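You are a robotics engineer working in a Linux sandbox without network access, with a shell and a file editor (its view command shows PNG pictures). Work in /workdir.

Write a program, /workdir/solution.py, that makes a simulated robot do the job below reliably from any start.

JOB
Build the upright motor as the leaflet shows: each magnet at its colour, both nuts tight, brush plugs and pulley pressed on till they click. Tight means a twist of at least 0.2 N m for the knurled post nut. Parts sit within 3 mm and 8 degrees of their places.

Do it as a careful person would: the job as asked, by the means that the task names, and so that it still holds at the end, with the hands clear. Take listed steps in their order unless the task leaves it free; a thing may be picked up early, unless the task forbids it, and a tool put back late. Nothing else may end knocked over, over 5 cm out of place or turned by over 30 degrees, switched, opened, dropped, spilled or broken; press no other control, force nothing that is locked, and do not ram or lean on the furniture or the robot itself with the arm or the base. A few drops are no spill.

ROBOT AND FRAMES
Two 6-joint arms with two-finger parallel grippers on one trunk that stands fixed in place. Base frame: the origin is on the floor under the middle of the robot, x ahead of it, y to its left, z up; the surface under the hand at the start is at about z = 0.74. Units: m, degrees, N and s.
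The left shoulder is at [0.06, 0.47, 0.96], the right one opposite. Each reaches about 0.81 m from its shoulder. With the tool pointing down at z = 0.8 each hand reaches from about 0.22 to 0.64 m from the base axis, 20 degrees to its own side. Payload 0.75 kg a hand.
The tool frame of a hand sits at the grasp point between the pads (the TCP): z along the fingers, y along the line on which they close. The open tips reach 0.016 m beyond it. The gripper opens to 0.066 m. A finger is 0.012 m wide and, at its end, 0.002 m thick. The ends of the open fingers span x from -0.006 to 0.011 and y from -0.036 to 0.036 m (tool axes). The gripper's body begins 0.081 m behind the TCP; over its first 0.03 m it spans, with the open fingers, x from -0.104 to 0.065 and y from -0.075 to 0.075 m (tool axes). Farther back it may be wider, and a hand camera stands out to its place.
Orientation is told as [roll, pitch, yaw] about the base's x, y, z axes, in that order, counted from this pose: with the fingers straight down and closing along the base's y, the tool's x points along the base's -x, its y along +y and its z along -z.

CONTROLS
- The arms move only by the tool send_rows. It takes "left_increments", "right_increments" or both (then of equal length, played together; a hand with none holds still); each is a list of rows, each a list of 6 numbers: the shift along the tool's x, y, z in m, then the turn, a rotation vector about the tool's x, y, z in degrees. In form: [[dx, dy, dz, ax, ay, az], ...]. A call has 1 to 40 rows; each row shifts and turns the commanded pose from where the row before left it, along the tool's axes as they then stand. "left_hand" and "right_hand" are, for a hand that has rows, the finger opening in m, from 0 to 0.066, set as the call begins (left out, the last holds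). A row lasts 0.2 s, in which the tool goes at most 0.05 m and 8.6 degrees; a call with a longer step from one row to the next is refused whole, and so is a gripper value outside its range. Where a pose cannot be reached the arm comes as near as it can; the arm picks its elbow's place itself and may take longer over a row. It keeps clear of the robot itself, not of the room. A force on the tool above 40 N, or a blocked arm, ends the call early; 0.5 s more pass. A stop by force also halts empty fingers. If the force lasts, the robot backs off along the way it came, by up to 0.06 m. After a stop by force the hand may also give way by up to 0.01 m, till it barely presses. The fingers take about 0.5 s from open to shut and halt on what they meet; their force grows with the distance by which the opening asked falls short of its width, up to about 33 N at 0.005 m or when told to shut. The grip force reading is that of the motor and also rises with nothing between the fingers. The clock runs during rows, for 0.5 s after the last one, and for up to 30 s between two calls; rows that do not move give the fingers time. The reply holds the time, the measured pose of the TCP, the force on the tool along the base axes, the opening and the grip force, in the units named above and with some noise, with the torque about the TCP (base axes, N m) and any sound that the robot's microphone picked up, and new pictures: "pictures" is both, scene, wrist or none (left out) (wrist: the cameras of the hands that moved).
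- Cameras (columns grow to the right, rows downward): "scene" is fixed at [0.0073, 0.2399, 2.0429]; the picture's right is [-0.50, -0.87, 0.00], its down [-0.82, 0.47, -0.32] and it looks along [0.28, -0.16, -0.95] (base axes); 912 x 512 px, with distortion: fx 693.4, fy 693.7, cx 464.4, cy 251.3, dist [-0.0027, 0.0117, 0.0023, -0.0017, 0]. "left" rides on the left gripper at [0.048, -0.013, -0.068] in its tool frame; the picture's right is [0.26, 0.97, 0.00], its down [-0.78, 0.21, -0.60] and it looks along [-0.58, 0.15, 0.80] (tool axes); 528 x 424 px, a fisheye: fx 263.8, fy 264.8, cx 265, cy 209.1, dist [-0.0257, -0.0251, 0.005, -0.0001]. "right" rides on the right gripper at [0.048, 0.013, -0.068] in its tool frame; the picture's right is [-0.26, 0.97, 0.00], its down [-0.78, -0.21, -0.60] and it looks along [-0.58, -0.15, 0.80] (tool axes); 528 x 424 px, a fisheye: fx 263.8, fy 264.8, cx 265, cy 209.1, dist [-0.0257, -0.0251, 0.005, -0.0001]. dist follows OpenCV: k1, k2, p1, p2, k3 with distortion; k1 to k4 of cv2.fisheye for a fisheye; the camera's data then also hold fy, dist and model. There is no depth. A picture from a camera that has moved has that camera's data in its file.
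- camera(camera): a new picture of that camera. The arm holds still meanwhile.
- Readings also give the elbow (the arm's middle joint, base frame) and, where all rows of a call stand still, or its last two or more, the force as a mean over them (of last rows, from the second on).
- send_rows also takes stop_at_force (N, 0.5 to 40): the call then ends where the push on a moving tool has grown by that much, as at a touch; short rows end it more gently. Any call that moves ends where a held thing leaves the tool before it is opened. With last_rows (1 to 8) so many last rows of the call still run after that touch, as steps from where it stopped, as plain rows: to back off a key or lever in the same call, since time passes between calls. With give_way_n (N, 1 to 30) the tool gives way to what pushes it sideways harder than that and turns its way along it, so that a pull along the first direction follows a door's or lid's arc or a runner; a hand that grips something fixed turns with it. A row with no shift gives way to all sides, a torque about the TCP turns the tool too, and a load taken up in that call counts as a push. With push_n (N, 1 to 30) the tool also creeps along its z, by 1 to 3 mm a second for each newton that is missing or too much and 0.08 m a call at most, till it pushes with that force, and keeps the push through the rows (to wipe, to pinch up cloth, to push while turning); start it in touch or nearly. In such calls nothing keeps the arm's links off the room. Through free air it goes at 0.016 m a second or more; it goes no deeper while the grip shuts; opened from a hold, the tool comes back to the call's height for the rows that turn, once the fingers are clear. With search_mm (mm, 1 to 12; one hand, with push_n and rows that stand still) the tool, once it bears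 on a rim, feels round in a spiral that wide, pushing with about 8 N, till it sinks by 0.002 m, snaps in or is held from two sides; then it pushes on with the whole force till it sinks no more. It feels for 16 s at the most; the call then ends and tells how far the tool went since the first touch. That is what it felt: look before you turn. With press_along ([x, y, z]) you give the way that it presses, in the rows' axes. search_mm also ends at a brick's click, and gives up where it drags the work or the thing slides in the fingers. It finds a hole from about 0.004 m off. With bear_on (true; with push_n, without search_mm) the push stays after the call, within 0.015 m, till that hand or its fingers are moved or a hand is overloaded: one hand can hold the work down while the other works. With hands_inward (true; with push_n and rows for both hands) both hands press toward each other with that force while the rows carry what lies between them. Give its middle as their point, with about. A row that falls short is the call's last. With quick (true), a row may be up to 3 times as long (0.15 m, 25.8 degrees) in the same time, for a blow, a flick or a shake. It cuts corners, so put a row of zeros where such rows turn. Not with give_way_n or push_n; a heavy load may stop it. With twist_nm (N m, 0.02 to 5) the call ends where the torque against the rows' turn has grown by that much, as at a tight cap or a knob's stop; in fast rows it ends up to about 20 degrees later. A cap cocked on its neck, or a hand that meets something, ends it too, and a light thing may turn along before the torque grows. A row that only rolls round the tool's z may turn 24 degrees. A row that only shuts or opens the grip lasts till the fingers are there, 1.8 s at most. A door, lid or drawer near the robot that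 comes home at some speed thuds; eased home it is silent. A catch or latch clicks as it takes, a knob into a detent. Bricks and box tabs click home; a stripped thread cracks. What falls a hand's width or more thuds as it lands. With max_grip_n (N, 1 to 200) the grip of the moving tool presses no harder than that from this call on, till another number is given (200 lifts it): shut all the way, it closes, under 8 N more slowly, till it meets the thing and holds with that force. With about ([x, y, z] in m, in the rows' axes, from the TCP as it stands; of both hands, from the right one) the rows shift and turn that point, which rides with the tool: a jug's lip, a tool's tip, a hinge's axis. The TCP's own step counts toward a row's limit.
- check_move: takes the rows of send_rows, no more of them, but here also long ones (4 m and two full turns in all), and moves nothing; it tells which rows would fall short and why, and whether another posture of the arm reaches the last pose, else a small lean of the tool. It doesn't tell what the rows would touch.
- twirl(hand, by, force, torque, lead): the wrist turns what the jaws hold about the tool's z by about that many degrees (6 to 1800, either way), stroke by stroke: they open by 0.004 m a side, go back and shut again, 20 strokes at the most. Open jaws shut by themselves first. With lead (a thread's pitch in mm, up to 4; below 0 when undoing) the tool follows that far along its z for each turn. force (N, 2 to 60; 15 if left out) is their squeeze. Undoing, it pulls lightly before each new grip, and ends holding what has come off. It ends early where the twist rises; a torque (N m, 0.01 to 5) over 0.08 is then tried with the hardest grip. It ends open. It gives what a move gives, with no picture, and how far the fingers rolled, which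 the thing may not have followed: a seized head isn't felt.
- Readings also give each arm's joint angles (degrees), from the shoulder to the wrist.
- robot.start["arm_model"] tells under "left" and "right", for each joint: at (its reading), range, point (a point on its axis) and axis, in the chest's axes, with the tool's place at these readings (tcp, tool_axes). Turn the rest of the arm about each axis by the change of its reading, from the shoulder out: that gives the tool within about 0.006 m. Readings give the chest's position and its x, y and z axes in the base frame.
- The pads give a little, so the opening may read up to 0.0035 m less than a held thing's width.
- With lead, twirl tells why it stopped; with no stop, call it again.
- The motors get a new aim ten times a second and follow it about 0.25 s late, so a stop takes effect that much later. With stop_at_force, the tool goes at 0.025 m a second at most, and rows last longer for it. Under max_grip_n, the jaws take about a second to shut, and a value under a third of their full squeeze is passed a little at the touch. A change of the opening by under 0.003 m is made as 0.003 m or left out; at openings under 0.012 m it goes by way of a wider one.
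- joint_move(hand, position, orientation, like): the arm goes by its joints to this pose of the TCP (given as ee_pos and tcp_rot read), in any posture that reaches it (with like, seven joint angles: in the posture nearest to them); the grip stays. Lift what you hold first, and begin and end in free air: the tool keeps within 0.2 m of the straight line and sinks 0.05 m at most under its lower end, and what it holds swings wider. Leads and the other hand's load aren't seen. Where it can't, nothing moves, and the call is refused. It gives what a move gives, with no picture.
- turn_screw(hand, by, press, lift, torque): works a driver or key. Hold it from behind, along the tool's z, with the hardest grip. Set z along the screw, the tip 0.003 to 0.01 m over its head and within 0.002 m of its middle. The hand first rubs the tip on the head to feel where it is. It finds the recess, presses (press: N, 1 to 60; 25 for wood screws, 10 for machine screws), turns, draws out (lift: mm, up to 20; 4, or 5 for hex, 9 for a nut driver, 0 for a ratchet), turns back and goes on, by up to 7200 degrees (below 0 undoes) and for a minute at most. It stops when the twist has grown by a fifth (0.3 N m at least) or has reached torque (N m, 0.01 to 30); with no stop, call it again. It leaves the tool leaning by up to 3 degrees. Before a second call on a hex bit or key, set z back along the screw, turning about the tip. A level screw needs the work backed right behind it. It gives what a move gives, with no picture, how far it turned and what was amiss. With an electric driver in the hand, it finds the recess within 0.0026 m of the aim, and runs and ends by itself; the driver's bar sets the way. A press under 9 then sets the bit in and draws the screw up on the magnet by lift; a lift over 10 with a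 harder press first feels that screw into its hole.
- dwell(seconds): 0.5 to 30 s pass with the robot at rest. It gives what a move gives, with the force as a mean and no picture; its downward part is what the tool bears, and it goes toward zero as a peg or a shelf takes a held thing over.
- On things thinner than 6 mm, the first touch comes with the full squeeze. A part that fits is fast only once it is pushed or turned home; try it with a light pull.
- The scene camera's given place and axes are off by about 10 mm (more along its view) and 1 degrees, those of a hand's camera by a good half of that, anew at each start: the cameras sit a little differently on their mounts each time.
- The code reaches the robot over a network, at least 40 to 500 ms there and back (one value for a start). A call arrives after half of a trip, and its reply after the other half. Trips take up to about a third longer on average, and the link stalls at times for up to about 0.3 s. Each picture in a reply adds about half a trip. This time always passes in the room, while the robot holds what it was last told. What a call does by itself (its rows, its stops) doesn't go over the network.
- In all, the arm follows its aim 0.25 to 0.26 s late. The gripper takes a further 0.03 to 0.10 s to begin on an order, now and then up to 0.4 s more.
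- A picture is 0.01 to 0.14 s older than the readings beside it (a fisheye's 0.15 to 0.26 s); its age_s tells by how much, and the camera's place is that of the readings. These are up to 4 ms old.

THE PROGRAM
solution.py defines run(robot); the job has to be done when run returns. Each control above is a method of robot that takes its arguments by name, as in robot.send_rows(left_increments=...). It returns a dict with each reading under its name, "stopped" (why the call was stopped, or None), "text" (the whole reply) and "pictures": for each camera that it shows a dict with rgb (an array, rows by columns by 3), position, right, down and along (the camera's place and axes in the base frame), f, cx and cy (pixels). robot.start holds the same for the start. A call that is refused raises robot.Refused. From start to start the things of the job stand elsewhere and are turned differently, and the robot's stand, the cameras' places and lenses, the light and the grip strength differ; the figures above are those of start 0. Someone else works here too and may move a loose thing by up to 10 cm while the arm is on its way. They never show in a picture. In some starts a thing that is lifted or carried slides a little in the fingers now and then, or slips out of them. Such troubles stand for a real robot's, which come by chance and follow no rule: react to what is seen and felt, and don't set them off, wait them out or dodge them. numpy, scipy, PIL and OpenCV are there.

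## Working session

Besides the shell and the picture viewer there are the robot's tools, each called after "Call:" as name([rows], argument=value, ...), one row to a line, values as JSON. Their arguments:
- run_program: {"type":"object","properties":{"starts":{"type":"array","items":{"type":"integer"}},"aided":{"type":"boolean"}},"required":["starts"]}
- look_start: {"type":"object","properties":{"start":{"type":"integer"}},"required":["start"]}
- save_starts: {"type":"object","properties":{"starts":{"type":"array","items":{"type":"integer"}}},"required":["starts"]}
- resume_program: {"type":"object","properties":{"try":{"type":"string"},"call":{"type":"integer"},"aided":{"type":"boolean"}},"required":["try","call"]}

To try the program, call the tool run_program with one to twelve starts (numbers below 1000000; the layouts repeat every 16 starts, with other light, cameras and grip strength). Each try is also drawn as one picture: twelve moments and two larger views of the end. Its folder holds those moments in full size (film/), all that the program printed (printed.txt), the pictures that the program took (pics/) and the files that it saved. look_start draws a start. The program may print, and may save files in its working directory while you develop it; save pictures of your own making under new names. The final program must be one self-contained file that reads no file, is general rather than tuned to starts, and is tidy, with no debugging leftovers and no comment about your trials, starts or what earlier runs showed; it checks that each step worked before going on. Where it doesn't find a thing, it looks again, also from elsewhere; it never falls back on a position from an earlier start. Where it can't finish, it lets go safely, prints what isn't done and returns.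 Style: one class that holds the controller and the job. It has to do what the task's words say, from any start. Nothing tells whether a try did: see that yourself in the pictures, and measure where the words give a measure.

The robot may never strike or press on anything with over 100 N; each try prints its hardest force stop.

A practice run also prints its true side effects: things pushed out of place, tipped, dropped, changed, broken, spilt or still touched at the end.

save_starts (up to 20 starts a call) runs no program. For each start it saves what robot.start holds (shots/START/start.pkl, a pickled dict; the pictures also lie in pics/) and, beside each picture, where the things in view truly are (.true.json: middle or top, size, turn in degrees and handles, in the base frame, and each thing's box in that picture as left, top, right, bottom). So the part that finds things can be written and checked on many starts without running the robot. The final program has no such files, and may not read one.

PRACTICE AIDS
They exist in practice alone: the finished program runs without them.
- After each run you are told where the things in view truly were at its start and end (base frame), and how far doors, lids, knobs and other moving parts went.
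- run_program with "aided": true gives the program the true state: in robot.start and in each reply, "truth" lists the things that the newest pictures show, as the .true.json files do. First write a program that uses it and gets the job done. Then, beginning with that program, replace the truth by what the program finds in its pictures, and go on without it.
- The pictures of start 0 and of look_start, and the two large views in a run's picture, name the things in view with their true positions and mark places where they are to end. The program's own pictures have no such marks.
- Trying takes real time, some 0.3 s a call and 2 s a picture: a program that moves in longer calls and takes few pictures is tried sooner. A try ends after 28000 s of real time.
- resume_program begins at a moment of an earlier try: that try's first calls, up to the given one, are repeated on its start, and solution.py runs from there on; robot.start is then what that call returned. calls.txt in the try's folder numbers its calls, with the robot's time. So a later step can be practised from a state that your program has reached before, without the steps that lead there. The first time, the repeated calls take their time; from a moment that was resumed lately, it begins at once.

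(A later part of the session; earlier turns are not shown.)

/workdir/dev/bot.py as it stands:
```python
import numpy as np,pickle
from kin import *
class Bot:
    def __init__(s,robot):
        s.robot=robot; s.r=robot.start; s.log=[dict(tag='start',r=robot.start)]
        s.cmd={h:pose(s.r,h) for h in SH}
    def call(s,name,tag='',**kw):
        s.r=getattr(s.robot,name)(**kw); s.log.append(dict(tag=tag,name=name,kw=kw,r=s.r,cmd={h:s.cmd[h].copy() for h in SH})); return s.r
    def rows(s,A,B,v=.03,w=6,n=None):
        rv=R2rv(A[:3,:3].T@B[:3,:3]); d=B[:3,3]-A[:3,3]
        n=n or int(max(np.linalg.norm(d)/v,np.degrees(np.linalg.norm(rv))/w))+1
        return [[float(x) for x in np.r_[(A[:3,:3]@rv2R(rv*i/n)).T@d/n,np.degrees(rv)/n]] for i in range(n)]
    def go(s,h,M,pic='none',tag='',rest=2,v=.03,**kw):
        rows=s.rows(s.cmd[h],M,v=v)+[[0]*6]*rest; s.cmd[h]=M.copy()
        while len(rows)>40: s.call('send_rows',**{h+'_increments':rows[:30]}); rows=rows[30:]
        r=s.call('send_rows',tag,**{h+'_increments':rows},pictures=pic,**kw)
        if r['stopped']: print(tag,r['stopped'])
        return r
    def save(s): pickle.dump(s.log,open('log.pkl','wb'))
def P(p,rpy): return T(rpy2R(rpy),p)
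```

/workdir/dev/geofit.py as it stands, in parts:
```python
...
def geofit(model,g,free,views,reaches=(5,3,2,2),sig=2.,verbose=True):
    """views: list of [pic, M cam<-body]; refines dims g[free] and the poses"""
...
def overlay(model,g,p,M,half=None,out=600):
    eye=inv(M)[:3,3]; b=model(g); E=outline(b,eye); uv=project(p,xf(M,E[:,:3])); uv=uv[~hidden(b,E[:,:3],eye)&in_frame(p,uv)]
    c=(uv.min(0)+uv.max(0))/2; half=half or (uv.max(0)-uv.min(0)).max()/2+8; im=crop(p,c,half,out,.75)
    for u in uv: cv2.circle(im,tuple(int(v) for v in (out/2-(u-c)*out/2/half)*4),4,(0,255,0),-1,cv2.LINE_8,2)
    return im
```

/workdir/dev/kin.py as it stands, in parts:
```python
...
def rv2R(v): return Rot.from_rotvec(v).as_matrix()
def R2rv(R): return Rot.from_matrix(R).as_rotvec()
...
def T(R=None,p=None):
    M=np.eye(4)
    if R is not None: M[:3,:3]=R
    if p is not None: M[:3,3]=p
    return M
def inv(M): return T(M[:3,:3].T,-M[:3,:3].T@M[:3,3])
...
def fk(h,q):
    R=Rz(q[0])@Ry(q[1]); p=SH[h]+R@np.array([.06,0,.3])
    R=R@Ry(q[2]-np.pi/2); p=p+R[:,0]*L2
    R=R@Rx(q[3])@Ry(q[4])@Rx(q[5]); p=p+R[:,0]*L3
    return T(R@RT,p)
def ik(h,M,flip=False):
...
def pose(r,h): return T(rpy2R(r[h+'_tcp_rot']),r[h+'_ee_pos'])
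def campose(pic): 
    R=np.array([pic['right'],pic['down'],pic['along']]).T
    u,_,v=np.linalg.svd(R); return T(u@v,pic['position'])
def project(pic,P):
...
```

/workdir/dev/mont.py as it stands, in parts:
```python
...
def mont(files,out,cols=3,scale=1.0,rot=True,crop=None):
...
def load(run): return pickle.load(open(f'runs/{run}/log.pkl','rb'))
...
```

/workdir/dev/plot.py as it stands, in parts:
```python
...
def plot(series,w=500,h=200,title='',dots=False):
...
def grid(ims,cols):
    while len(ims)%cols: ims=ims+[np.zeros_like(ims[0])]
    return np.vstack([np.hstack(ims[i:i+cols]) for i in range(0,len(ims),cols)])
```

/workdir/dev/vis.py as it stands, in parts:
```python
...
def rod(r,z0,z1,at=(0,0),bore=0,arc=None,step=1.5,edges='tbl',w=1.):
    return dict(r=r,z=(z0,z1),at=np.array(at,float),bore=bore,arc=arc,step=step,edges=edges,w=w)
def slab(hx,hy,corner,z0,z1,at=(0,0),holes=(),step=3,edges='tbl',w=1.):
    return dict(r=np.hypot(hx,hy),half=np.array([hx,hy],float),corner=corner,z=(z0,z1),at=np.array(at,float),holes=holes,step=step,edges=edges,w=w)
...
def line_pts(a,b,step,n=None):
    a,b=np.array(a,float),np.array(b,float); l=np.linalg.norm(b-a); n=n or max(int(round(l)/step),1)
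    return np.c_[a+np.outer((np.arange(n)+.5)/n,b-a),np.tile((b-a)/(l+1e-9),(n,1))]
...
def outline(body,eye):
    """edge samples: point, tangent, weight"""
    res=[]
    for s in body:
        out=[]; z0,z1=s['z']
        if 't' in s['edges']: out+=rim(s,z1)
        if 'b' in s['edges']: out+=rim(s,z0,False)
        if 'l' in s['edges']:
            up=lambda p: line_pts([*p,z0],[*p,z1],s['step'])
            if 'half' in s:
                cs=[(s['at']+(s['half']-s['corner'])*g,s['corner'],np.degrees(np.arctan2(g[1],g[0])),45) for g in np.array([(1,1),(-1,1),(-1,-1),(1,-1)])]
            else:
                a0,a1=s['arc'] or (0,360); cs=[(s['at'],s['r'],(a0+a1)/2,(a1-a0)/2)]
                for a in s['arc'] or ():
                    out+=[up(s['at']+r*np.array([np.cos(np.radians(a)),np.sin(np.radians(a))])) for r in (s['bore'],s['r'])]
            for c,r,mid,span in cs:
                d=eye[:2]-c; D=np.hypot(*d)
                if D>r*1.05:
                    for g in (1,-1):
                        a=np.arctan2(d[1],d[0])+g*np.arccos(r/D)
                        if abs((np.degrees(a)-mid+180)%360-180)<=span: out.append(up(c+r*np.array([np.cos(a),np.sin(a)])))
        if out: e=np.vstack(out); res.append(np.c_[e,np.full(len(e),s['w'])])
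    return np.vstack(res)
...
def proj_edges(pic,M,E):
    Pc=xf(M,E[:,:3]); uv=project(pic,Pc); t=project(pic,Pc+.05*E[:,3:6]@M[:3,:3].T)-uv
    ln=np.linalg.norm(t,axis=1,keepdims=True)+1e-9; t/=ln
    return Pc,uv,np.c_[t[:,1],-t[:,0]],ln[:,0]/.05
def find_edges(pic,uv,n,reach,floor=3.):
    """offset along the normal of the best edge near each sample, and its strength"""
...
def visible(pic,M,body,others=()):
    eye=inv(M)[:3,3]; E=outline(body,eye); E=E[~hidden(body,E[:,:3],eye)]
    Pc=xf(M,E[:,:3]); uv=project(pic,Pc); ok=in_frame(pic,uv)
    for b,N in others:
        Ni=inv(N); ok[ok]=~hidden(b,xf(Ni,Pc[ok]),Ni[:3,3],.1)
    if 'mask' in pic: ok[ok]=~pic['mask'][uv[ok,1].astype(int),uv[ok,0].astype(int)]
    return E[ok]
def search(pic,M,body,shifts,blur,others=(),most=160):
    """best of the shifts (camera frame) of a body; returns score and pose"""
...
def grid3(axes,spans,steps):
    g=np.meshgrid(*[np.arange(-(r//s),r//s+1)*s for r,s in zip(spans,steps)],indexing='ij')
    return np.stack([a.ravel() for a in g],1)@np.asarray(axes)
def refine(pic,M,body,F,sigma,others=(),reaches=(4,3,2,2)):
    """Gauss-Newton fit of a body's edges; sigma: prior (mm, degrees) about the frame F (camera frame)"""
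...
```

Call:
run_program(starts=[0,7,22], aided=true)

```text
start 0: the program ran to its end; ended at 264 s after 83 calls; force stops 0; side effects: none; picture: runs/006_start0/film.png
truly, at the start (base frame, m): steel yoke ring middle [0.431, 0.235, 0.756], turned 164.0 degrees; red magnet middle [0.285, 0.132, 0.759], turned 174.0 degrees; blue magnet middle [0.29, 0.217, 0.759], turned -110.0 degrees; copper armature middle [0.4, -0.154, 0.789], turned 65.0 degrees; white thrust collar middle [0.383, -0.1, 0.744], turned -161.0 degrees; brown bearing bridge middle [0.582, 0.254, 0.744], turned -86.0 degrees; knurled post nut middle [0.24, -0.024, 0.746], turned -50.0 degrees; knurled post nut middle [0.289, -0.122, 0.746], turned 43.0 degrees; black brush plug middle [0.552, 0.074, 0.746], turned 16.0 degrees; black brush plug middle [0.405, -0.055, 0.746], turned 123.0 degrees; yellow drive pulley middle [0.454, -0.106, 0.746], turned -49.0 degrees; motor foot middle [0.4, 0.06, 0.786], turned -90.0 degrees; blue mailer right inner wall middle [0.377, 0.386, 0.741], turned to 0.0 degrees (shut 90.0, open 0.0); drilled parts block middle [0.535, -0.04, 0.751], turned -90.0 degrees; blue mailer right wall top middle [0.377, 0.42, 0.741], turned to 0.0 degrees (shut 90.0, open 0.0); blue mailer right outer wall middle [0.377, 0.455, 0.741], turned to 0.0 degrees (shut 90.0, open 0.0)
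truly, at the end (base frame, m): steel yoke ring middle [0.431, 0.235, 0.756], turned 164.0 degrees; red magnet middle [0.285, 0.132, 0.759], turned 174.0 degrees; blue magnet middle [0.29, 0.217, 0.759], turned -110.0 degrees; copper armature middle [0.4, -0.154, 0.789], turned 65.0 degrees; white thrust collar middle [0.383, -0.1, 0.744], turned -161.0 degrees; brown bearing bridge middle [0.582, 0.254, 0.744], turned -86.0 degrees; knurled post nut middle [0.24, -0.024, 0.746], turned -50.0 degrees; knurled post nut middle [0.289, -0.122, 0.746], turned 43.0 degrees; black brush plug middle [0.552, 0.074, 0.746], turned 16.0 degrees; black brush plug middle [0.405, -0.055, 0.746], turned 123.0 degrees; yellow drive pulley middle [0.454, -0.106, 0.746], turned -49.0 degrees; blue mailer right inner wall middle [0.377, 0.386, 0.741], turned to 0.0 degrees (shut 90.0, open 0.0); blue mailer right wall top middle [0.377, 0.42, 0.741], turned to 0.0 degrees (shut 90.0, open 0.0); blue mailer right front ear middle [0.285, 0.463, 0.741], turned to -0.0 degrees (shut 90.0, open 0.0); blue mailer right outer wall middle [0.377, 0.455, 0.741], turned to 0.0 degrees (shut 90.0, open 0.0); blue mailer right back ear middle [0.469, 0.463, 0.741], turned to 0.0 degrees (shut 90.0, open 0.0)
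truly, parts that move: blue mailer right inner wall turns from 90 (shut) to 0 (open) degrees: 0 at the start, 0 to 0 on the way, 0 at the end; blue mailer right wall top turns from 90 (shut) to 0 (open) degrees: 0 at the start, 0 to 0 on the way, 0 at the end; blue mailer right outer wall turns from 90 (shut) to 0 (open) degrees: 0 at the start, 0 to 0 on the way, 0 at the end; blue mailer right front ear turns from 90 (shut) to 0 (open) degrees: -0 at the start, -0 to -0 on the way, -0 at the end; blue mailer right back ear turns from 90 (shut) to 0 (open) degrees: 0 at the start, 0 to 0 on the way, 0 at the end

start 7: the program ran to its end; ended at 263 s after 83 calls; force stops 0; side effects: none; picture: runs/006_start7/film.png
truly, at the start (base frame, m): steel yoke ring middle [0.29, -0.111, 0.756], turned -84.0 degrees; red magnet middle [0.34, 0.04, 0.759], turned 112.0 degrees; blue magnet middle [0.307, 0.086, 0.759], turned 60.0 degrees; copper armature middle [0.567, -0.31, 0.789], turned -177.0 degrees; white thrust collar middle [0.585, -0.041, 0.744], turned -95.0 degrees; brown bearing bridge middle [0.493, 0.092, 0.744], turned -93.0 degrees; knurled post nut middle [0.368, -0.209, 0.746], turned -73.0 degrees; knurled post nut middle [0.286, -0.245, 0.746], turned 156.0 degrees; black brush plug middle [0.568, -0.084, 0.746], turned -121.0 degrees; black brush plug middle [0.444, -0.195, 0.746], turned -99.0 degrees; yellow drive pulley middle [0.384, -0.293, 0.746], turned -133.0 degrees; motor foot middle [0.4, -0.09, 0.786], turned -90.0 degrees; drilled parts block middle [0.535, -0.19, 0.751], turned -90.0 degrees; blue mailer right inner wall middle [0.377, 0.236, 0.741], turned to 0.0 degrees (shut 90.0, open 0.0); blue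 mailer right wall top middle [0.377, 0.27, 0.741], turned to 0.0 degrees (shut 90.0, open 0.0); blue mailer right front ear middle [0.285, 0.313, 0.741], turned to -0.0 degrees (shut 90.0, open 0.0)
truly, at the end (base frame, m): steel yoke ring middle [0.29, -0.111, 0.756], turned -84.0 degrees; red magnet middle [0.34, 0.04, 0.759], turned 112.0 degrees; blue magnet middle [0.307, 0.086, 0.759], turned 60.0 degrees; copper armature middle [0.567, -0.31, 0.789], turned -177.0 degrees; white thrust collar middle [0.585, -0.041, 0.744], turned -95.0 degrees; brown bearing bridge middle [0.493, 0.092, 0.744], turned -93.0 degrees; knurled post nut middle [0.368, -0.209, 0.746], turned -73.0 degrees; knurled post nut middle [0.286, -0.245, 0.746], turned 156.0 degrees; black brush plug middle [0.568, -0.084, 0.746], turned -121.0 degrees; black brush plug middle [0.444, -0.195, 0.746], turned -99.0 degrees; yellow drive pulley middle [0.384, -0.293, 0.746], turned -133.0 degrees; blue mailer right front ear middle [0.285, 0.313, 0.741], turned to -0.0 degrees (shut 90.0, open 0.0); blue mailer right outer wall middle [0.377, 0.305, 0.741], turned to 0.0 degrees (shut 90.0, open 0.0); blue mailer front wall middle [0.284, 0.445, 0.741], turned to 0.0 degrees (shut 90.0, open 0.0); blue mailer right wall top middle [0.377, 0.27, 0.741], turned to 0.0 degrees (shut 90.0, open 0.0); blue mailer right inner wall middle [0.377, 0.236, 0.741], turned to 0.0 degrees (shut 90.0, open 0.0)
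truly, parts that move: blue mailer right inner wall turns from 90 (shut) to 0 (open) degrees: 0 at the start, 0 to 0 on the way, 0 at the end; blue mailer right wall top turns from 90 (shut) to 0 (open) degrees: 0 at the start, 0 to 0 on the way, 0 at the end; blue mailer right front ear turns from 90 (shut) to 0 (open) degrees: -0 at the start, -0 to -0 on the way, -0 at the end; blue mailer right outer wall turns from 90 (shut) to 0 (open) degrees: 0 at the start, 0 to 0 on the way, 0 at the end; blue mailer front wall turns from 90 (shut) to 0 (open) degrees: 0 at the start, 0 to 0 on the way, 0 at the end; blue mailer right back ear turns from 90 (shut) to 0 (open) degrees: 0 at the start, 0 to 0 on the way, 0 at the end

start 22: the program ran to its end; ended at 251 s after 83 calls; force stops 0; side effects: none; picture: runs/006_start22/film.png
truly, at the start (base frame, m): steel yoke ring middle [0.375, 0.202, 0.756], turned 168.0 degrees; red magnet middle [0.296, 0.258, 0.759], turned 122.0 degrees; blue magnet middle [0.421, 0.132, 0.759], turned 69.0 degrees; copper armature middle [0.36, -0.117, 0.789], turned 151.0 degrees; white thrust collar middle [0.515, 0.066, 0.744], turned -172.0 degrees; brown bearing bridge middle [0.523, 0.164, 0.744], turned -3.0 degrees; knurled post nut middle [0.245, 0.004, 0.746], turned -140.0 degrees; knurled post nut middle [0.284, -0.075, 0.746], turned -77.0 degrees; black brush plug middle [0.413, -0.095, 0.746], turned 73.0 degrees; black brush plug middle [0.453, -0.175, 0.746], turned 152.0 degrees; yellow drive pulley middle [0.38, -0.207, 0.746], turned -143.0 degrees; motor foot middle [0.4, 0.01, 0.786], turned -90.0 degrees; blue mailer right inner wall middle [0.377, 0.336, 0.741], turned to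 0.0 degrees (shut 90.0, open 0.0); drilled parts block middle [0.535, -0.09, 0.751], turned -90.0 degrees; blue mailer right wall top middle [0.377, 0.37, 0.741], turned to 0.0 degrees (shut 90.0, open 0.0); blue mailer right outer wall middle [0.377, 0.405, 0.741], turned to 0.0 degrees (shut 90.0, open 0.0)
truly, at the end (base frame, m): steel yoke ring middle [0.375, 0.202, 0.756], turned 168.0 degrees; red magnet middle [0.296, 0.258, 0.759], turned 122.0 degrees; blue magnet middle [0.421, 0.132, 0.759], turned 69.0 degrees; copper armature middle [0.36, -0.117, 0.789], turned 151.0 degrees; white thrust collar middle [0.515, 0.066, 0.744], turned -172.0 degrees; brown bearing bridge middle [0.523, 0.164, 0.744], turned -3.0 degrees; knurled post nut middle [0.245, 0.004, 0.746], turned -140.0 degrees; knurled post nut middle [0.284, -0.075, 0.746], turned -77.0 degrees; black brush plug middle [0.413, -0.095, 0.746], turned 73.0 degrees; black brush plug middle [0.453, -0.175, 0.746], turned 152.0 degrees; yellow drive pulley middle [0.38, -0.207, 0.746], turned -143.0 degrees; blue mailer right front ear middle [0.285, 0.413, 0.741], turned to -0.0 degrees (shut 90.0, open 0.0); blue mailer right inner wall middle [0.377, 0.336, 0.741], turned to 0.0 degrees (shut 90.0, open 0.0); blue mailer right wall top middle [0.377, 0.37, 0.741], turned to 0.0 degrees (shut 90.0, open 0.0); blue mailer right outer wall middle [0.377, 0.405, 0.741], turned to 0.0 degrees (shut 90.0, open 0.0); blue mailer right back ear middle [0.469, 0.413, 0.741], turned to 0.0 degrees (shut 90.0, open 0.0)
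truly, parts that move: blue mailer right inner wall turns from 90 (shut) to 0 (open) degrees: 0 at the start, 0 to 0 on the way, 0 at the end; blue mailer right wall top turns from 90 (shut) to 0 (open) degrees: 0 at the start, 0 to 0 on the way, 0 at the end; blue mailer right outer wall turns from 90 (shut) to 0 (open) degrees: 0 at the start, 0 to 0 on the way, 0 at the end; blue mailer right front ear turns from 90 (shut) to 0 (open) degrees: -0 at the start, -0 to -0 on the way, -0 at the end; blue mailer right back ear turns from 90 (shut) to 0 (open) degrees: 0 at the start, 0 to 0 on the way, 0 at the end
```

```bash
ls /workdir/runs
```

```text
002_start1
003_start0
004_start0
005_start0
006_start0
006_start22
006_start7
```

```bash
cd /workdir; ./py - <<'EOF'
import re
s=open('dev/vis.py').read()
s=s.replace("""    for s in body:
        out=[]; z0,z1=s['z']
""","""    for s in body:
        if 'planes' in s:
            res.append(s['lines']); continue
        out=[]; z0,z1=s['z']
""")
s=s.replace("""    for s in body:
        z0,z1=s['z'][0]-pad""","""    for s in body:
        if 'planes' in s:
            N=s['planes']; dist=P@N[:,:3].T+N[:,3]-pad; rate=D@N[:,:3].T; t=-dist/np.where(np.abs(rate)<1e-9,1e-9,rate)
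            hid|=np.where(rate<0,t,0).max(1).clip(0)<np.where(rate>=0,t,1).min(1).clip(None,1); continue
        z0,z1=s['z'][0]-pad""")
s+='''
from scipy.spatial import ConvexHull
def fingers(width):
    body=[]
    for g in (1,-1):
        put=lambda V: np.array(V,float)*[1,g,1]+[0,g*width/2,0]
        A,B,C,D,E=put([(-3.08,-.06,16),(6.58,-.06,16),(6.58,2.22,16),(-25.1,6.09,-44),(14.57,19.55,-24)])
        e=np.vstack([line_pts(A+(B-A)*.12,B+(A-B)*.12,1,8),line_pts(A+(D-A)*.02,D,1,40),line_pts(C+(E-C)*.03,E,1,30)])
        V=put([(-3.08,-.06,16),(6.58,-.06,16),(6.58,2.22,16),(-3.08,2.22,16),(-32.4,8.1,-64),(-32.4,36.9,-64),(22.6,8.1,-64),(22.6,36.9,-64)])
        W=put([(x,y,z) for x,z in ((16,-36),(24,-41),(30,-46),(32,-56),(30,-70),(0,-80),(-36,-80),(-30,-58)) for y in (7,27-.5*(z+36))])
        body+=[dict(planes=np.unique(ConvexHull(V).equations.round(6),axis=0),lines=np.c_[e,np.ones(len(e))]),dict(planes=np.unique(ConvexHull(W).equations.round(6),axis=0),lines=np.zeros((0,7)))]
    return body
def calibrate(views,M):
    """camera<-tool from pictures of the fingers: views = [(picture, opening)]"""
    M0=M; M=search(views[0][0],M,fingers(views[0][1]),grid3(np.eye(3),(18,18,18),(1.2,1.2,1.2)),2.,most=70)[1]
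    pr=np.r_[[1/100]*3,[1/np.radians(1.5)**2]*3]
    for reach in (6,4,3,2,2):
        J,D,W=[],[],[]
        for p,w in views:
            E=visible(p,M,fingers(w)); Pc,uv,n,sc=proj_edges(p,M,E); d,st=find_edges(p,uv,n,reach)
            G=np.stack([((project(p,Pc+.05*a)-uv)*n).sum(1)/.05 for a in np.eye(3)],1); J.append(np.c_[G,np.cross(Pc,G)]);D.append(d);W.append(np.minimum(st,20)/20)
        J,D,W=np.vstack(J),np.concatenate(D),np.concatenate(W); X=M@inv(M0); cur=np.r_[X[:3,3],R2rv(X[:3,:3])]; x=np.zeros(6)
        for c in (reach,reach/2,reach/4):
            w=W/(1+((D-J@x)/c)**2); x=np.linalg.solve(J.T@(J*w[:,None])+np.diag(pr),J.T@(w*D)-pr*cur)
        M=T(rv2R(x[3:]),x[:3])@M
    return M,np.mean(np.abs(D-J@x)<.5)
def mm(M): M=M.copy(); M[:3,3]*=1e3; return M
'''
open('dev/vis.py','w').write(s)
EOF
cat > dev/models.py <<'EOF'
from vis import *
def foot(g):
    z=g['zt']; b=[slab(g['hx'],g['hy'],g['cr'],g['z0'],g['z1'],w=.4,edges='tbl')]
    b+=[slab(g['lh'],g['lh'],g['lc'],z,z+.1,at=(g['lx'],s*g['ly']),edges='t',step=2) for s in (1,-1)]
    b+=[slab(g['yh'],g['yw'],0,z,z+.1,at=(g['yx'],0),edges='t',step=2)]
    for s in (1,-1): b+=[rod(g['pr'],z,g['pz'],at=(0,s*46),step=2),rod(g['sr'],g['pz'],g['sz'],at=(0,s*46),edges='tl')]
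    b+=[rod(g['dr'],z,g['dz'],edges='t'),rod(g['ro'],g['dz'],g['rz'],bore=g['ri'],edges='t',w=.5),rod(g['br'],g['dz'],g['bz'],bore=g['bb'],edges='tl')]
    b+=[rod(g['kr'],g['dz'],g['rz'],bore=g['ro'],arc=(a-g['ka'],a+g['ka']),edges='t',w=.5) for a in (0,180)]
    return b
GF=dict(zt=14,hx=44.5,hy=64.5,z0=4,z1=13.5,cr=7,lh=11,lc=5,lx=-25,ly=45.5,yh=4.6,yw=26,yx=-36.9,pr=4.9,pz=74.5,sr=2.9,sz=91,dr=25.4,dz=15.1,ro=18.5,ri=16.2,rz=22.8,br=7.8,bz=23.7,bb=3.4,kr=24.6,ka=38)
EOF
cat > /tmp/f4.py <<'EOF'
from geofit import *; from models import *
np.set_printoptions(suppress=True,precision=2,linewidth=150)
data=[]; B=foot(GF)
for run in ('006_start0','006_start7','006_start22'):
    L=load(run); F=np.array([t['centre'] for t in L[0]['r']['truth'] if t['name']=='motor foot'][0])*1e3; F[2]=740
    for h in ('left','right'):
        cal=[(l['r']['pictures'][h],l['r'][h+'_gripper_width']*1e3) for l in L if l['tag']=='cal' and h in l['r']['pictures']][::-1]
        l=L[0]; M0=inv(mm(inv(pose(l['r'],h))@campose(l['r']['pictures'][h]))); K,q=calibrate(cal,M0); K1,_=calibrate([(l['r']['pictures'][h],66)],M0)
        print(run,h,q.round(2),inv(K)[:3,3],inv(K1)[:3,3],K[:3,3]-K1[:3,3]); sup=[]
        for l in L:
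            if l['tag']!='foot' or h not in l['r']['pictures']: continue
            p=l['r']['pictures'][h]; oth=[(fingers(66),K)]; X=mm(pose(l['r'],h)); M=K@inv(X)@T(p=F); best=(-1,)
            for rv in [(0,0,0)]+[s*a for s in (4,-4) for a in np.eye(3)]:
                best=max(best,search(p,M@T(rv2R(np.radians(rv))),B,grid3(np.eye(3),(27,27,12),(3,3,6)),4.,oth,most=100),key=lambda a:a[0])
            M=search(p,best[1],B,grid3(np.eye(3),(4,4,8),(1,1,2)),2.,oth)[1]
            M,info=refine(p,M,B,M,np.array([9,9,9,6,6,6]),oth,reaches=(8,6,4,3,2,2)); sup.append(info['support'])
            data.append(dict(run=run,h=h,p={k:v for k,v in p.items() if isinstance(k,str) and k not in ('img','dirs')},M=M,K=K,X=X,F=F,sup=info['support'],r={k:v for k,v in l['r'].items() if k!='pictures'},cmd=l['cmd'][h]))
        print(np.sort(sup)[[0,1,2,5,18,-1]])
pickle.dump(data,open('v/footdata.pkl','wb'))
EOF
time ./py /tmp/f4.py
```

```text
006_start0 left 0.96 [ 49.98  -7.12 -68.81] [ 49.94  -7.25 -68.82] [-0.03  0.01 -0.01]
[0.71 0.72 0.72 0.77 0.81 0.89]
006_start0 right 0.98 [ 44.82  12.25 -62.46] [ 44.86  12.26 -62.43] [ 0.01  0.04 -0.01]
[0.75 0.76 0.76 0.78 0.81 0.87]
006_start7 left 0.99 [ 44.48  -9.64 -62.64] [ 44.48  -9.79 -62.6 ] [-0.05  0.01  0.  ]
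[0.72 0.76 0.76 0.77 0.8  0.88]
006_start7 right 0.99 [ 43.27  13.09 -72.1 ] [ 43.27  13.15 -72.05] [-0.02  0.    0.04]
[0.66 0.72 0.73 0.75 0.8  0.84]
006_start22 left 0.97 [ 43.1  -10.53 -70.94] [ 43.12 -10.6  -70.89] [-0.03  0.01  0.02]
[0.67 0.7  0.72 0.78 0.82 0.88]
006_start22 right 0.97 [ 46.57  10.59 -65.41] [ 46.58  10.57 -65.42] [-0.01  0.03 -0.01]
[0.65 0.7  0.73 0.77 0.81 0.88]
real	0m52.510s
user	0m48.263s
sys	0m2.633s
```

```bash
cd /workdir; cat > /tmp/f5.py <<'EOF'
from geofit import *; from models import *
np.set_printoptions(suppress=True,precision=2,linewidth=150)
data=pickle.load(open('v/footdata.pkl','rb')); g=dict(GF)
V=[[d['p'],d['M']] for d in data[::4]]
geofit(foot,g,[k for k in g if k not in('zt',)],V,reaches=(2,2,2),sig=1)
B=foot(g)
for d in data:
    d['M'],info=refine(d['p'],d['M'],B,d['M'],np.array([9,9,9,6,6,6]),[(fingers(66),d['K'])],reaches=(3,2,2)); d['sup']=info['support']; d['cov']=info['cov']
    for k in ('img',): d['p'].pop(k,None)
print(np.percentile([d['sup'] for d in data],[0,10,50,90]))
pickle.dump(data,open('v/footdata.pkl','wb')); pickle.dump(g,open('v/gf.pkl','wb'))
EOF
time ./py /tmp/f5.py
cat > /tmp/f6.py <<'EOF'
from geofit import *; from plot import *
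np.set_printoptions(suppress=True,precision=2,linewidth=150)
data=pickle.load(open('v/footdata.pkl','rb')); ims=[]
for run in ('006_start0','006_start7','006_start22'):
  for h in ('left','right'):
    D=[d for d in data if d['run']==run and d['h']==h]; Q=[];E=[]
    for d in D:
        Xt=T(p=d['F'])@inv(d['M'])@d['K']; X=d['X'].copy(); X[:3,3]/=1e3; Xt[:3,3]/=1e3
        q=ik(h,X); qt=ik(h,Xt)
        if qt is None: continue
        Q.append(q);E.append((qt-q+np.pi)%(2*np.pi)-np.pi)
    Q=np.degrees(Q);E=np.degrees(E); print(run,h,len(Q),E.mean(0),E.std(0))
    ims+=[plot([(Q[:,j],E[:,j])],320,170,f'{h} dq{j} vs q{j}',True) for j in range(6)]
cv2.imwrite('v/a.png',grid(ims,6))
EOF
./py /tmp/f6.py
```

```text
med res 0.26 {'zt': 14.0, 'hx': 45.1, 'hy': 65.14, 'z0': 5.0, 'z1': 9.98, 'cr': 7.06, 'lh': 10.89, 'lc': 5.87, 'lx': -25.05, 'ly': 45.41, 'yh': 4.69, 'yw': 26.17, 'yx': -37.05, 'pr': 4.84, 'pz': 74.48, 'sr': 2.96, 'sz': 90.76, 'dr': 25.14, 'dz': 14.4, 'ro': 16.39, 'ri': 16.47, 'rz': 22.61, 'br': 7.57, 'bz': 23.48, 'bb': 3.19, 'kr': 24.39, 'ka': 37.91}
[0.69 0.83 0.88 0.92]
006_start0 left 36 [ 1.76 -0.02 -0.52 -3.37  2.22  2.17] [0.52 0.39 0.97 1.8  0.85 1.85]
006_start0 right 36 [-1.88  0.02 -0.35  3.98  1.93 -3.59] [0.23 0.32 0.63 0.49 0.47 0.55]
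006_start7 left 36 [ 0.13 -0.17  0.11 -0.2   0.34 -2.85] [0.23 0.25 0.57 0.66 0.59 0.77]
006_start7 right 36 [-0.95  0.48 -1.26  1.49  2.53 -0.91] [0.37 0.53 1.1  0.77 0.93 0.69]
006_start22 left 36 [ 1.67  0.06 -0.39 -3.54  1.82 -0.42] [0.57 0.64 1.51 1.72 1.22 1.72]
006_start22 right 36 [ 0.43  0.52 -0.66 -1.97  0.97 -1.42] [0.27 0.95 1.76 0.56 1.53 0.58]
real	0m20.780s
user	0m19.493s
sys	0m0.896s
```

View /workdir/v/a.png

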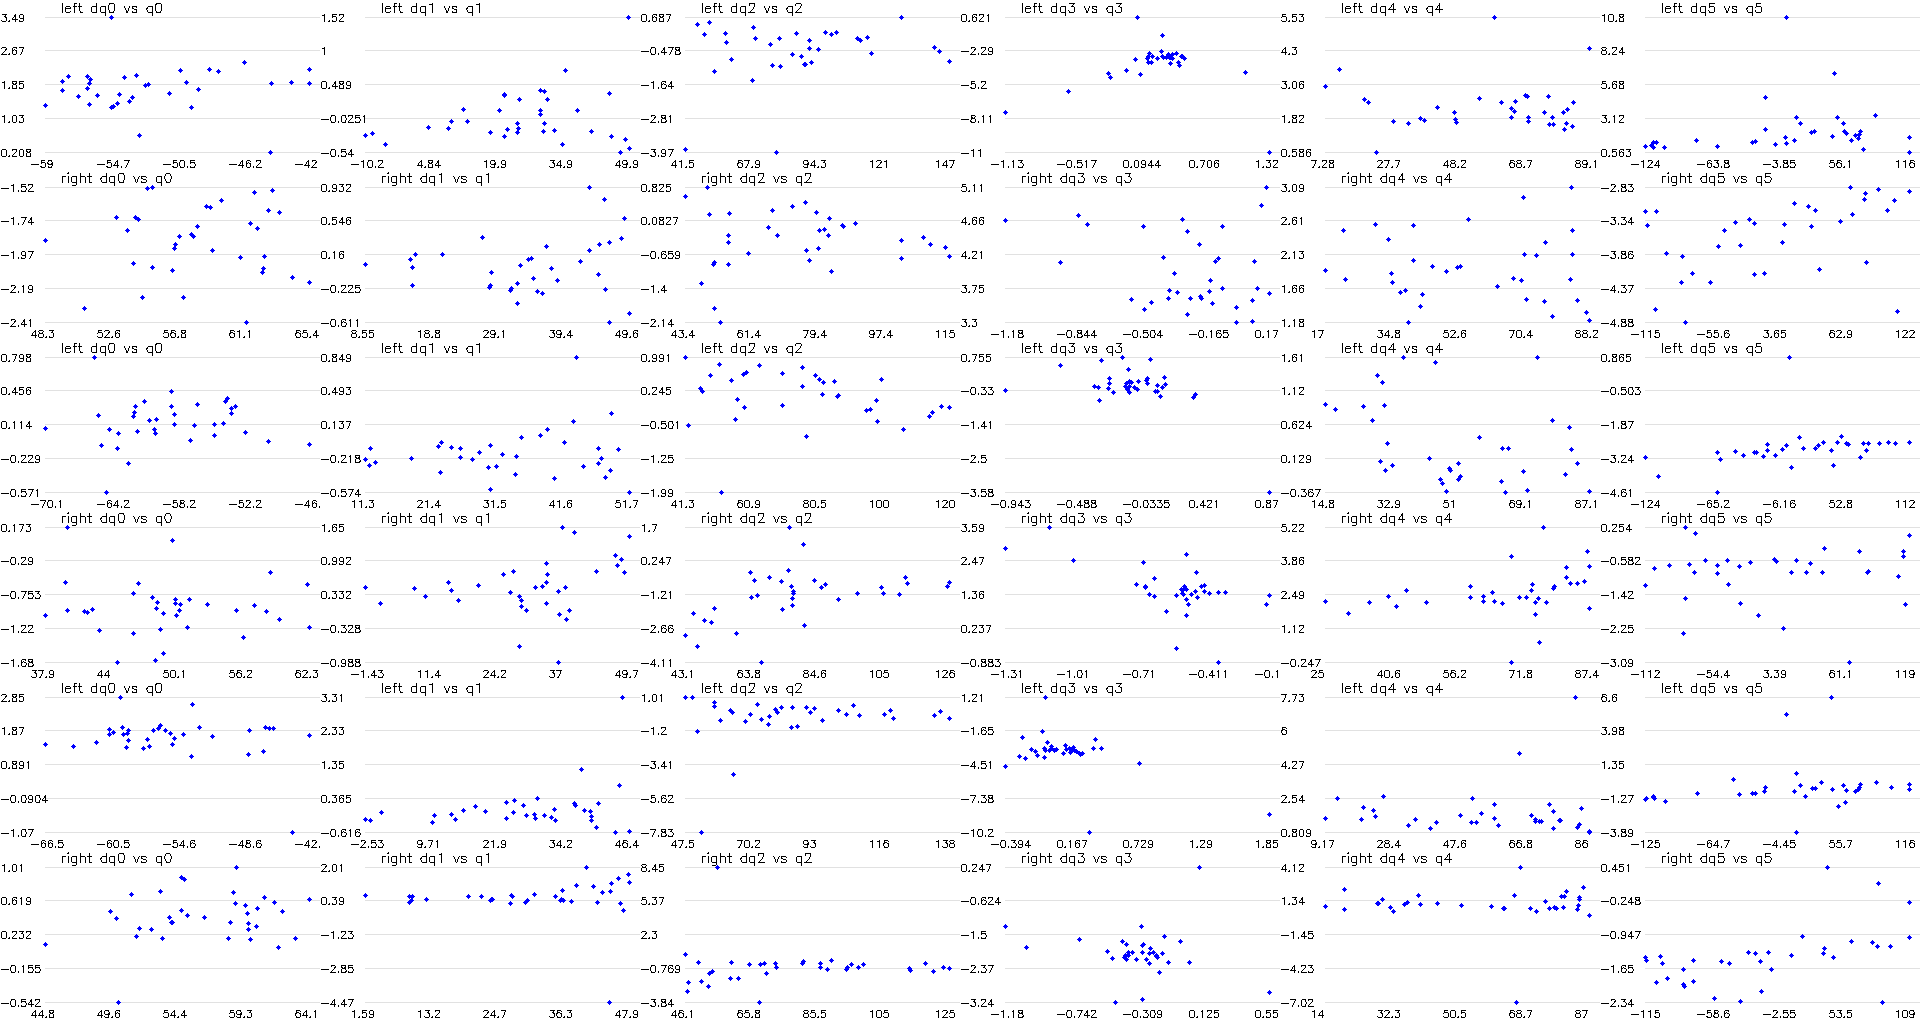

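```bash
cd /workdir; cat > /tmp/f7.py <<'EOF'
from geofit import *; from plot import *; from models import *
np.set_printoptions(suppress=True,precision=2,linewidth=150)
data=pickle.load(open('v/footdata.pkl','rb')); g=pickle.load(open('v/gf.pkl','rb')); B=foot(g); bad=[]; ims=[]
def model(h,q,x):
    dq=np.radians(x[:6]).copy(); el=q[1]+q[2]+q[4]-np.pi/2
    dq[4]+=np.radians(x[6])*np.cos(el); dq[2]+=np.radians(x[7])*np.cos(q[1]+q[2]-np.pi/2); dq[1]+=np.radians(x[8])*np.sin(q[1])
    return mm(fk(h,q+dq))@T(rv2R(np.radians([x[9],x[10],0])),x[11:14])
for run in ('006_start0','006_start7','006_start22'):
  for h in ('left','right'):
    D=[d for d in data if d['run']==run and d['h']==h]
    for d in D: X=d['X'].copy(); X[:3,3]/=1e3; d['q']=ik(h,X); d['Xt']=T(p=d['F'])@inv(d['M'])@d['K']
    def res(x):
        r=[]
        for d in D: Y=model(h,d['q'],x); r.append(np.r_[d['Xt'][:3,3]-Y[:3,3],np.degrees(R2rv(d['Xt'][:3,:3]@Y[:3,:3].T))*2])
        return np.r_[np.ravel(r),x[:6]*.01,x[6:]*.3]
    s=least_squares(res,np.zeros(14),loss='cauchy'); R=s.fun[:6*len(D)].reshape(-1,6)/[1,1,1,2,2,2]; print(run,h,s.x,'mad',1.48*np.median(np.abs(R),0))
    for d,r in zip(D,R):
        M0=d['K']@inv(model(h,d['q'],s.x))@T(p=d['F']); oth=[(fingers(66),d['K'])]
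        M=search(d['p'],M0,B,grid3(np.eye(3),(3,3,3),(.5,.5,1)),1.,oth)[1]
        M,info=refine(d['p'],M,B,M,np.array([9,9,9,6,6,6]),oth,reaches=(3,2,2,2))
        if np.abs(r[3:]).max()>1.5: bad.append(d['M']); print('   out',r,round(d['sup'],2),round(info['support'],2))
        d['M']=M; d['sup']=info['support']; d['Xt']=T(p=d['F'])@inv(d['M'])@d['K']
        d['p']={k:v for k,v in d['p'].items() if isinstance(k,str) and k not in ('img','dirs')}
    s=least_squares(res,s.x,loss='cauchy'); R=s.fun[:6*len(D)].reshape(-1,6)/[1,1,1,2,2,2]; print('     ->',s.x,'mad',1.48*np.median(np.abs(R),0),'max',np.abs(R).max(0))
pickle.dump(data,open('v/footdata.pkl','wb'))
mont([overlay(foot,g,d['p'],d['M'],out=480) for d in data[5::28]],'v/a.png',4,1,False)
EOF
./py /tmp/f7.py
```

```text
006_start0 left [ 1.58  0.49 -0.75 -2.72  1.81  1.34 -0.33  0.33 -0.38  0.2  -0.15  1.74  0.21 -2.61] mad [0.63 0.91 0.37 0.19 0.18 0.09]
   out [-0.23 -5.29 14.03  2.32 -2.06 -1.55] 0.7 0.91
     -> [ 1.59  0.6  -1.28 -2.74  1.81  1.34 -0.19  0.85 -0.45  0.18 -0.15  1.81  0.16 -3.09] mad [0.55 0.87 0.35 0.13 0.22 0.09] max [1.72 1.68 1.78 0.6  0.76 0.28]
006_start0 right [-1.8   0.16 -0.39  3.63  1.88 -3.23  0.27 -0.19  0.13 -0.14 -0.1   1.63  0.17 -0.94] mad [0.53 0.48 0.39 0.14 0.18 0.11]
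     -> [-1.77  0.25 -0.67  3.6   1.87 -3.2   0.3   0.07  0.07 -0.18 -0.09  1.59  0.07 -1.37] mad [0.4  0.5  0.43 0.18 0.18 0.1 ] max [0.85 2.07 1.68 0.48 0.51 0.33]
006_start7 left [ 0.09 -0.19 -0.09 -0.03  0.22 -3.01  0.32 -0.05  0.35  0.11 -0.01  1.55 -0.13 -0.26] mad [0.26 0.4  0.63 0.17 0.17 0.09]
     -> [ 0.09 -0.14 -0.1  -0.03  0.23 -3.02  0.28 -0.07  0.34  0.12 -0.02  1.57 -0.11 -0.51] mad [0.32 0.39 0.57 0.17 0.17 0.08] max [2.18 0.95 2.23 0.72 0.65 0.47]
006_start7 right [-0.89  0.77 -0.44  1.33  2.14 -0.67 -0.41 -0.66 -0.33 -0.11  0.08  1.41 -0.09 -1.59] mad [0.42 0.97 0.93 0.28 0.24 0.14]
   out [-0.33 -3.17 -1.35  1.77 -0.16 -0.08] 0.76 0.82
   out [-1.3   3.97  7.13 -1.68 -1.44  0.39] 0.69 0.81
   out [-1.04  3.81  4.17 -1.88 -0.63  0.32] 0.77 0.84
     -> [-0.92  0.77 -0.18  1.37  2.25 -0.69 -0.42 -1.04 -0.26 -0.12  0.05  1.44 -0.06 -1.58] mad [0.35 0.86 0.6  0.17 0.13 0.13] max [1.1  1.66 2.22 0.49 0.66 0.33]
006_start22 left [ 1.65 -0.01 -0.21 -3.21  1.58 -0.9   0.14 -0.07  0.16  0.11 -0.08  1.73  0.27 -0.05] mad [0.57 0.66 0.47 0.2  0.18 0.09]
   out [ 1.5  -3.43  8.61  1.39 -0.96 -1.58] 0.74 0.92
   out [ -3.14 -12.7    7.99   4.67  -1.83  -0.31] 0.8 0.89
     -> [ 1.65  0.14 -0.28 -3.23  1.56 -0.9   0.05 -0.04  0.08  0.12 -0.09  1.68  0.33 -0.78] mad [0.42 0.6  0.54 0.17 0.15 0.09] max [1.78 2.36 2.74 0.42 0.91 0.35]
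006_start22 right [ 0.5   0.94 -0.58 -2.09  0.81 -1.31 -0.01 -0.25 -0.21 -0.12 -0.07  1.48  0.1  -1.74] mad [0.33 0.56 0.31 0.09 0.13 0.09]
   out [-1.25 -8.94  3.79  4.18 -0.74 -0.4 ] 0.7 0.72
     -> [ 0.5   0.91 -0.43 -2.1   0.79 -1.31 -0.07 -0.37 -0.21 -0.13 -0.05  1.46  0.11 -1.62] mad [0.33 0.59 0.3  0.12 0.11 0.08] max [1.34 1.31 3.07 0.63 0.36 0.4 ]
```

View /workdir/v/a.png

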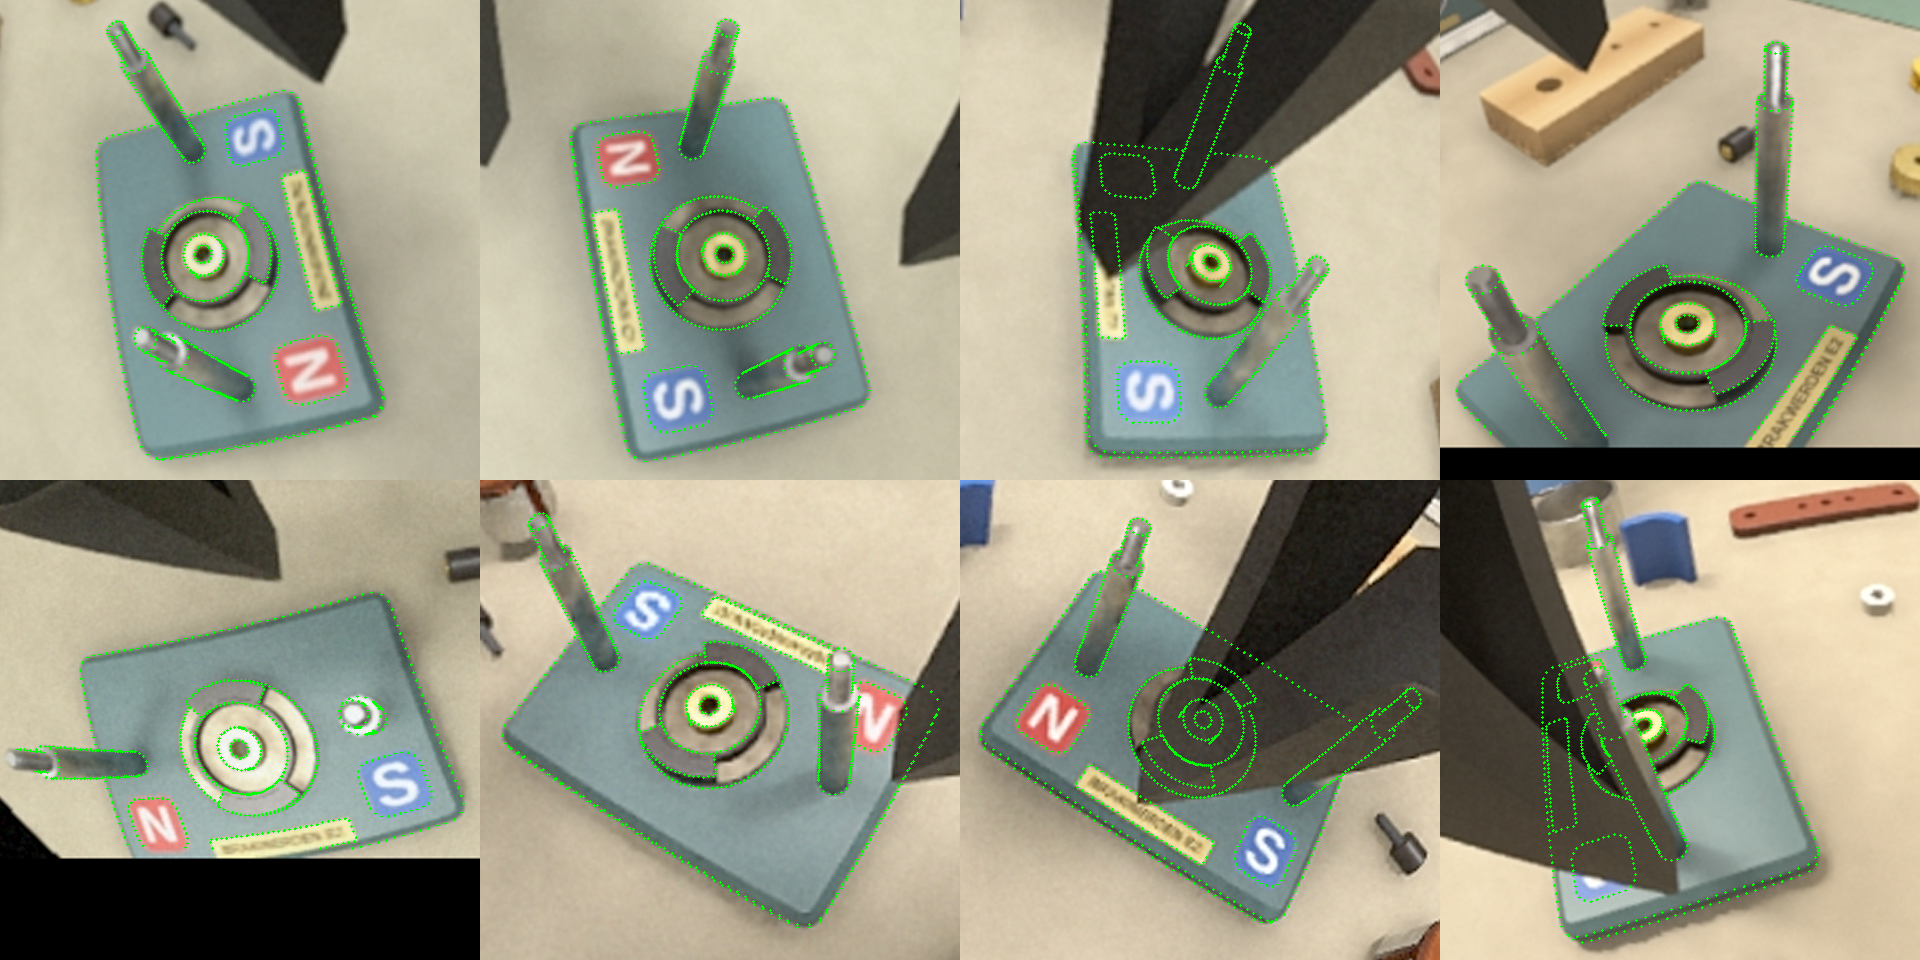

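```bash
cd /workdir
cat >> dev/kin.py <<'EOF'
def jac(h,q):
    M=fk(h,q); J=np.zeros((6,6))
    for j in range(6):
        d=q.copy(); d[j]+=1e-5; N=fk(h,d); J[:3,j]=(N[:3,3]-M[:3,3])/1e-5; J[3:,j]=R2rv(N[:3,:3]@M[:3,:3].T)/1e-5
    return J
EOF
cat > /tmp/k1.py <<'EOF'
from mont import *; from plot import *
np.set_printoptions(suppress=True,precision=3,linewidth=150)
ims=[]
for run,hs in (('004_start0',['left']),('006_start7',['left','right']),('006_start22',['right'])):
  for h in hs:
    L=[l for l in load(run) if l['tag'] in('id','foot') and h+'_increments' in l.get('kw',{})]; E=[];TT=[];Q=[]
    for l in L:
        q=ik(h,pose(l['r'],h)); c=ik(h,l['cmd'][h]); W=np.r_[l['r'][h+'_wrist_force'],l['r'][h+'_torque']]
        E.append(np.degrees(q-c)); TT.append(jac(h,q).T@W); Q.append(q)
    E=np.array(E);TT=np.array(TT)
    print(run,h,[np.polyfit(E[:,j],TT[:,j],1).round(2).tolist() for j in range(6)])
    ims+=[plot([(E[:,j],TT[:,j])],300,150,f'tau{j} vs q-c',True) for j in range(6)]
cv2.imwrite('v/a.png',grid(ims,6))
EOF
./py /tmp/k1.py
```

```text
004_start0 left [[0.5, -0.02], [0.01, 0.17], [3.9, 0.85], [-0.26, -0.02], [-2.34, 0.29], [0.17, -0.02]]
006_start7 left [[0.59, 0.06], [-0.55, 0.78], [2.54, 0.73], [0.04, 0.07], [0.13, 0.16], [0.05, 0.04]]
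006_start7 right [[0.29, 0.05], [-0.5, 0.63], [3.04, 0.76], [0.16, 0.14], [0.77, 0.09], [0.06, 0.01]]
006_start22 right [[0.7, -0.03], [-0.3, 0.71], [2.22, 0.77], [-0.06, 0.01], [-0.73, 0.06], [0.03, 0.03]]
```

View /workdir/v/a.png

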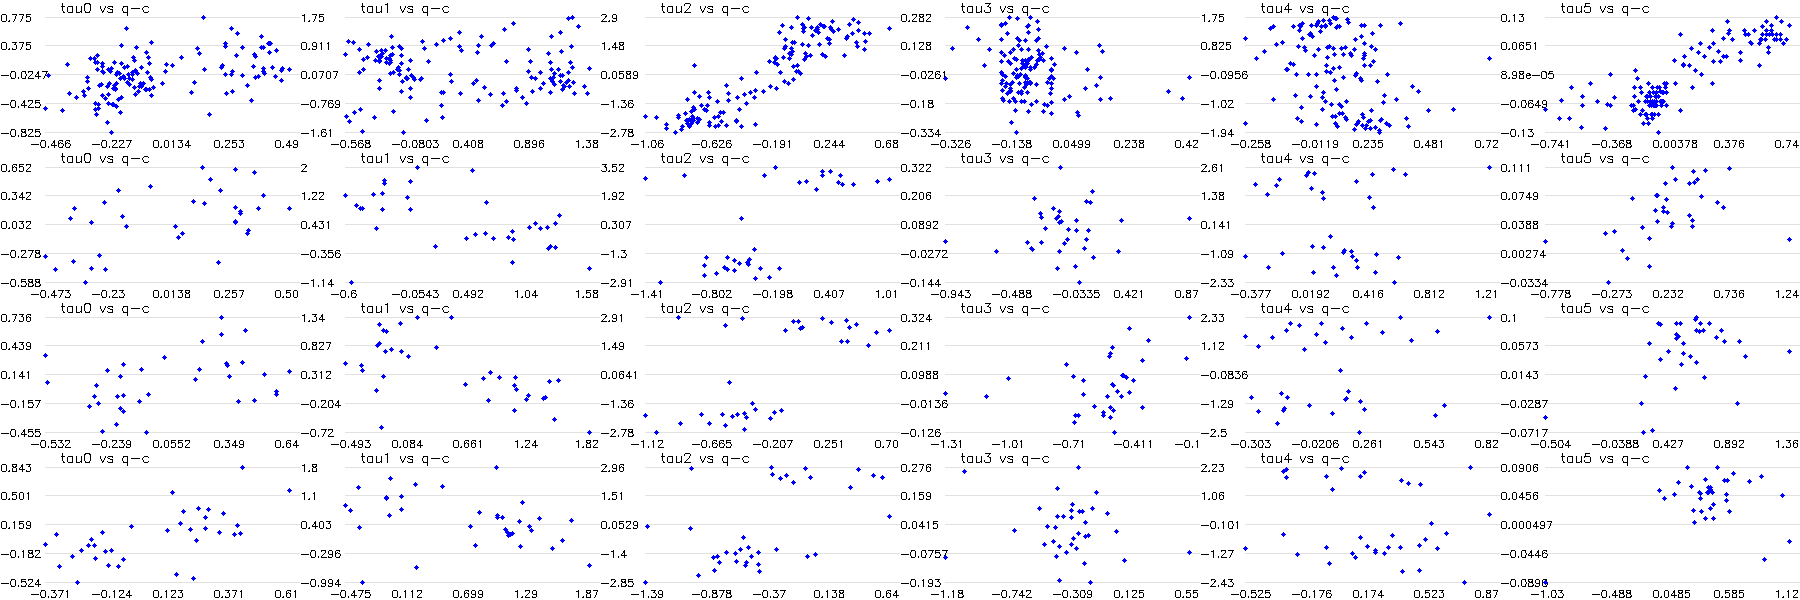

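```bash
cd /workdir; cat > solution.py <<'EOF'
import sys; sys.path.insert(0,'/workdir/dev')
from bot import *
def run(robot):
    b=Bot(robot)
    b.go('right',P([.3,-.3,1.0],[0,0,0]))
    h='left'
    b.go(h,P([.47,.12,.86],[0,0,-30]))
    q=ik(h,b.cmd[h]); s=np.radians([1,1,-1,1,1,1])
    for step,n in ((-.5,4),(.1,30),(-.1,30),(.3,10),(-.3,10)):
        for i in range(n):
            q=q+step*s; b.go(h,fk(h,q),tag='id',rest=1)
    b.go(h,P([.50,.16,.86],[0,0,-30]),left_hand=0.0)
    for z in list(np.arange(.775,.70,-.004))+list(np.arange(.70,.78,.008)):
        r=b.go(h,P([.50,.16,z],[0,0,-30]),tag='press',rest=3)
        if r['stopped']: break
    b.save()
EOF
```

```text
(no output)
```

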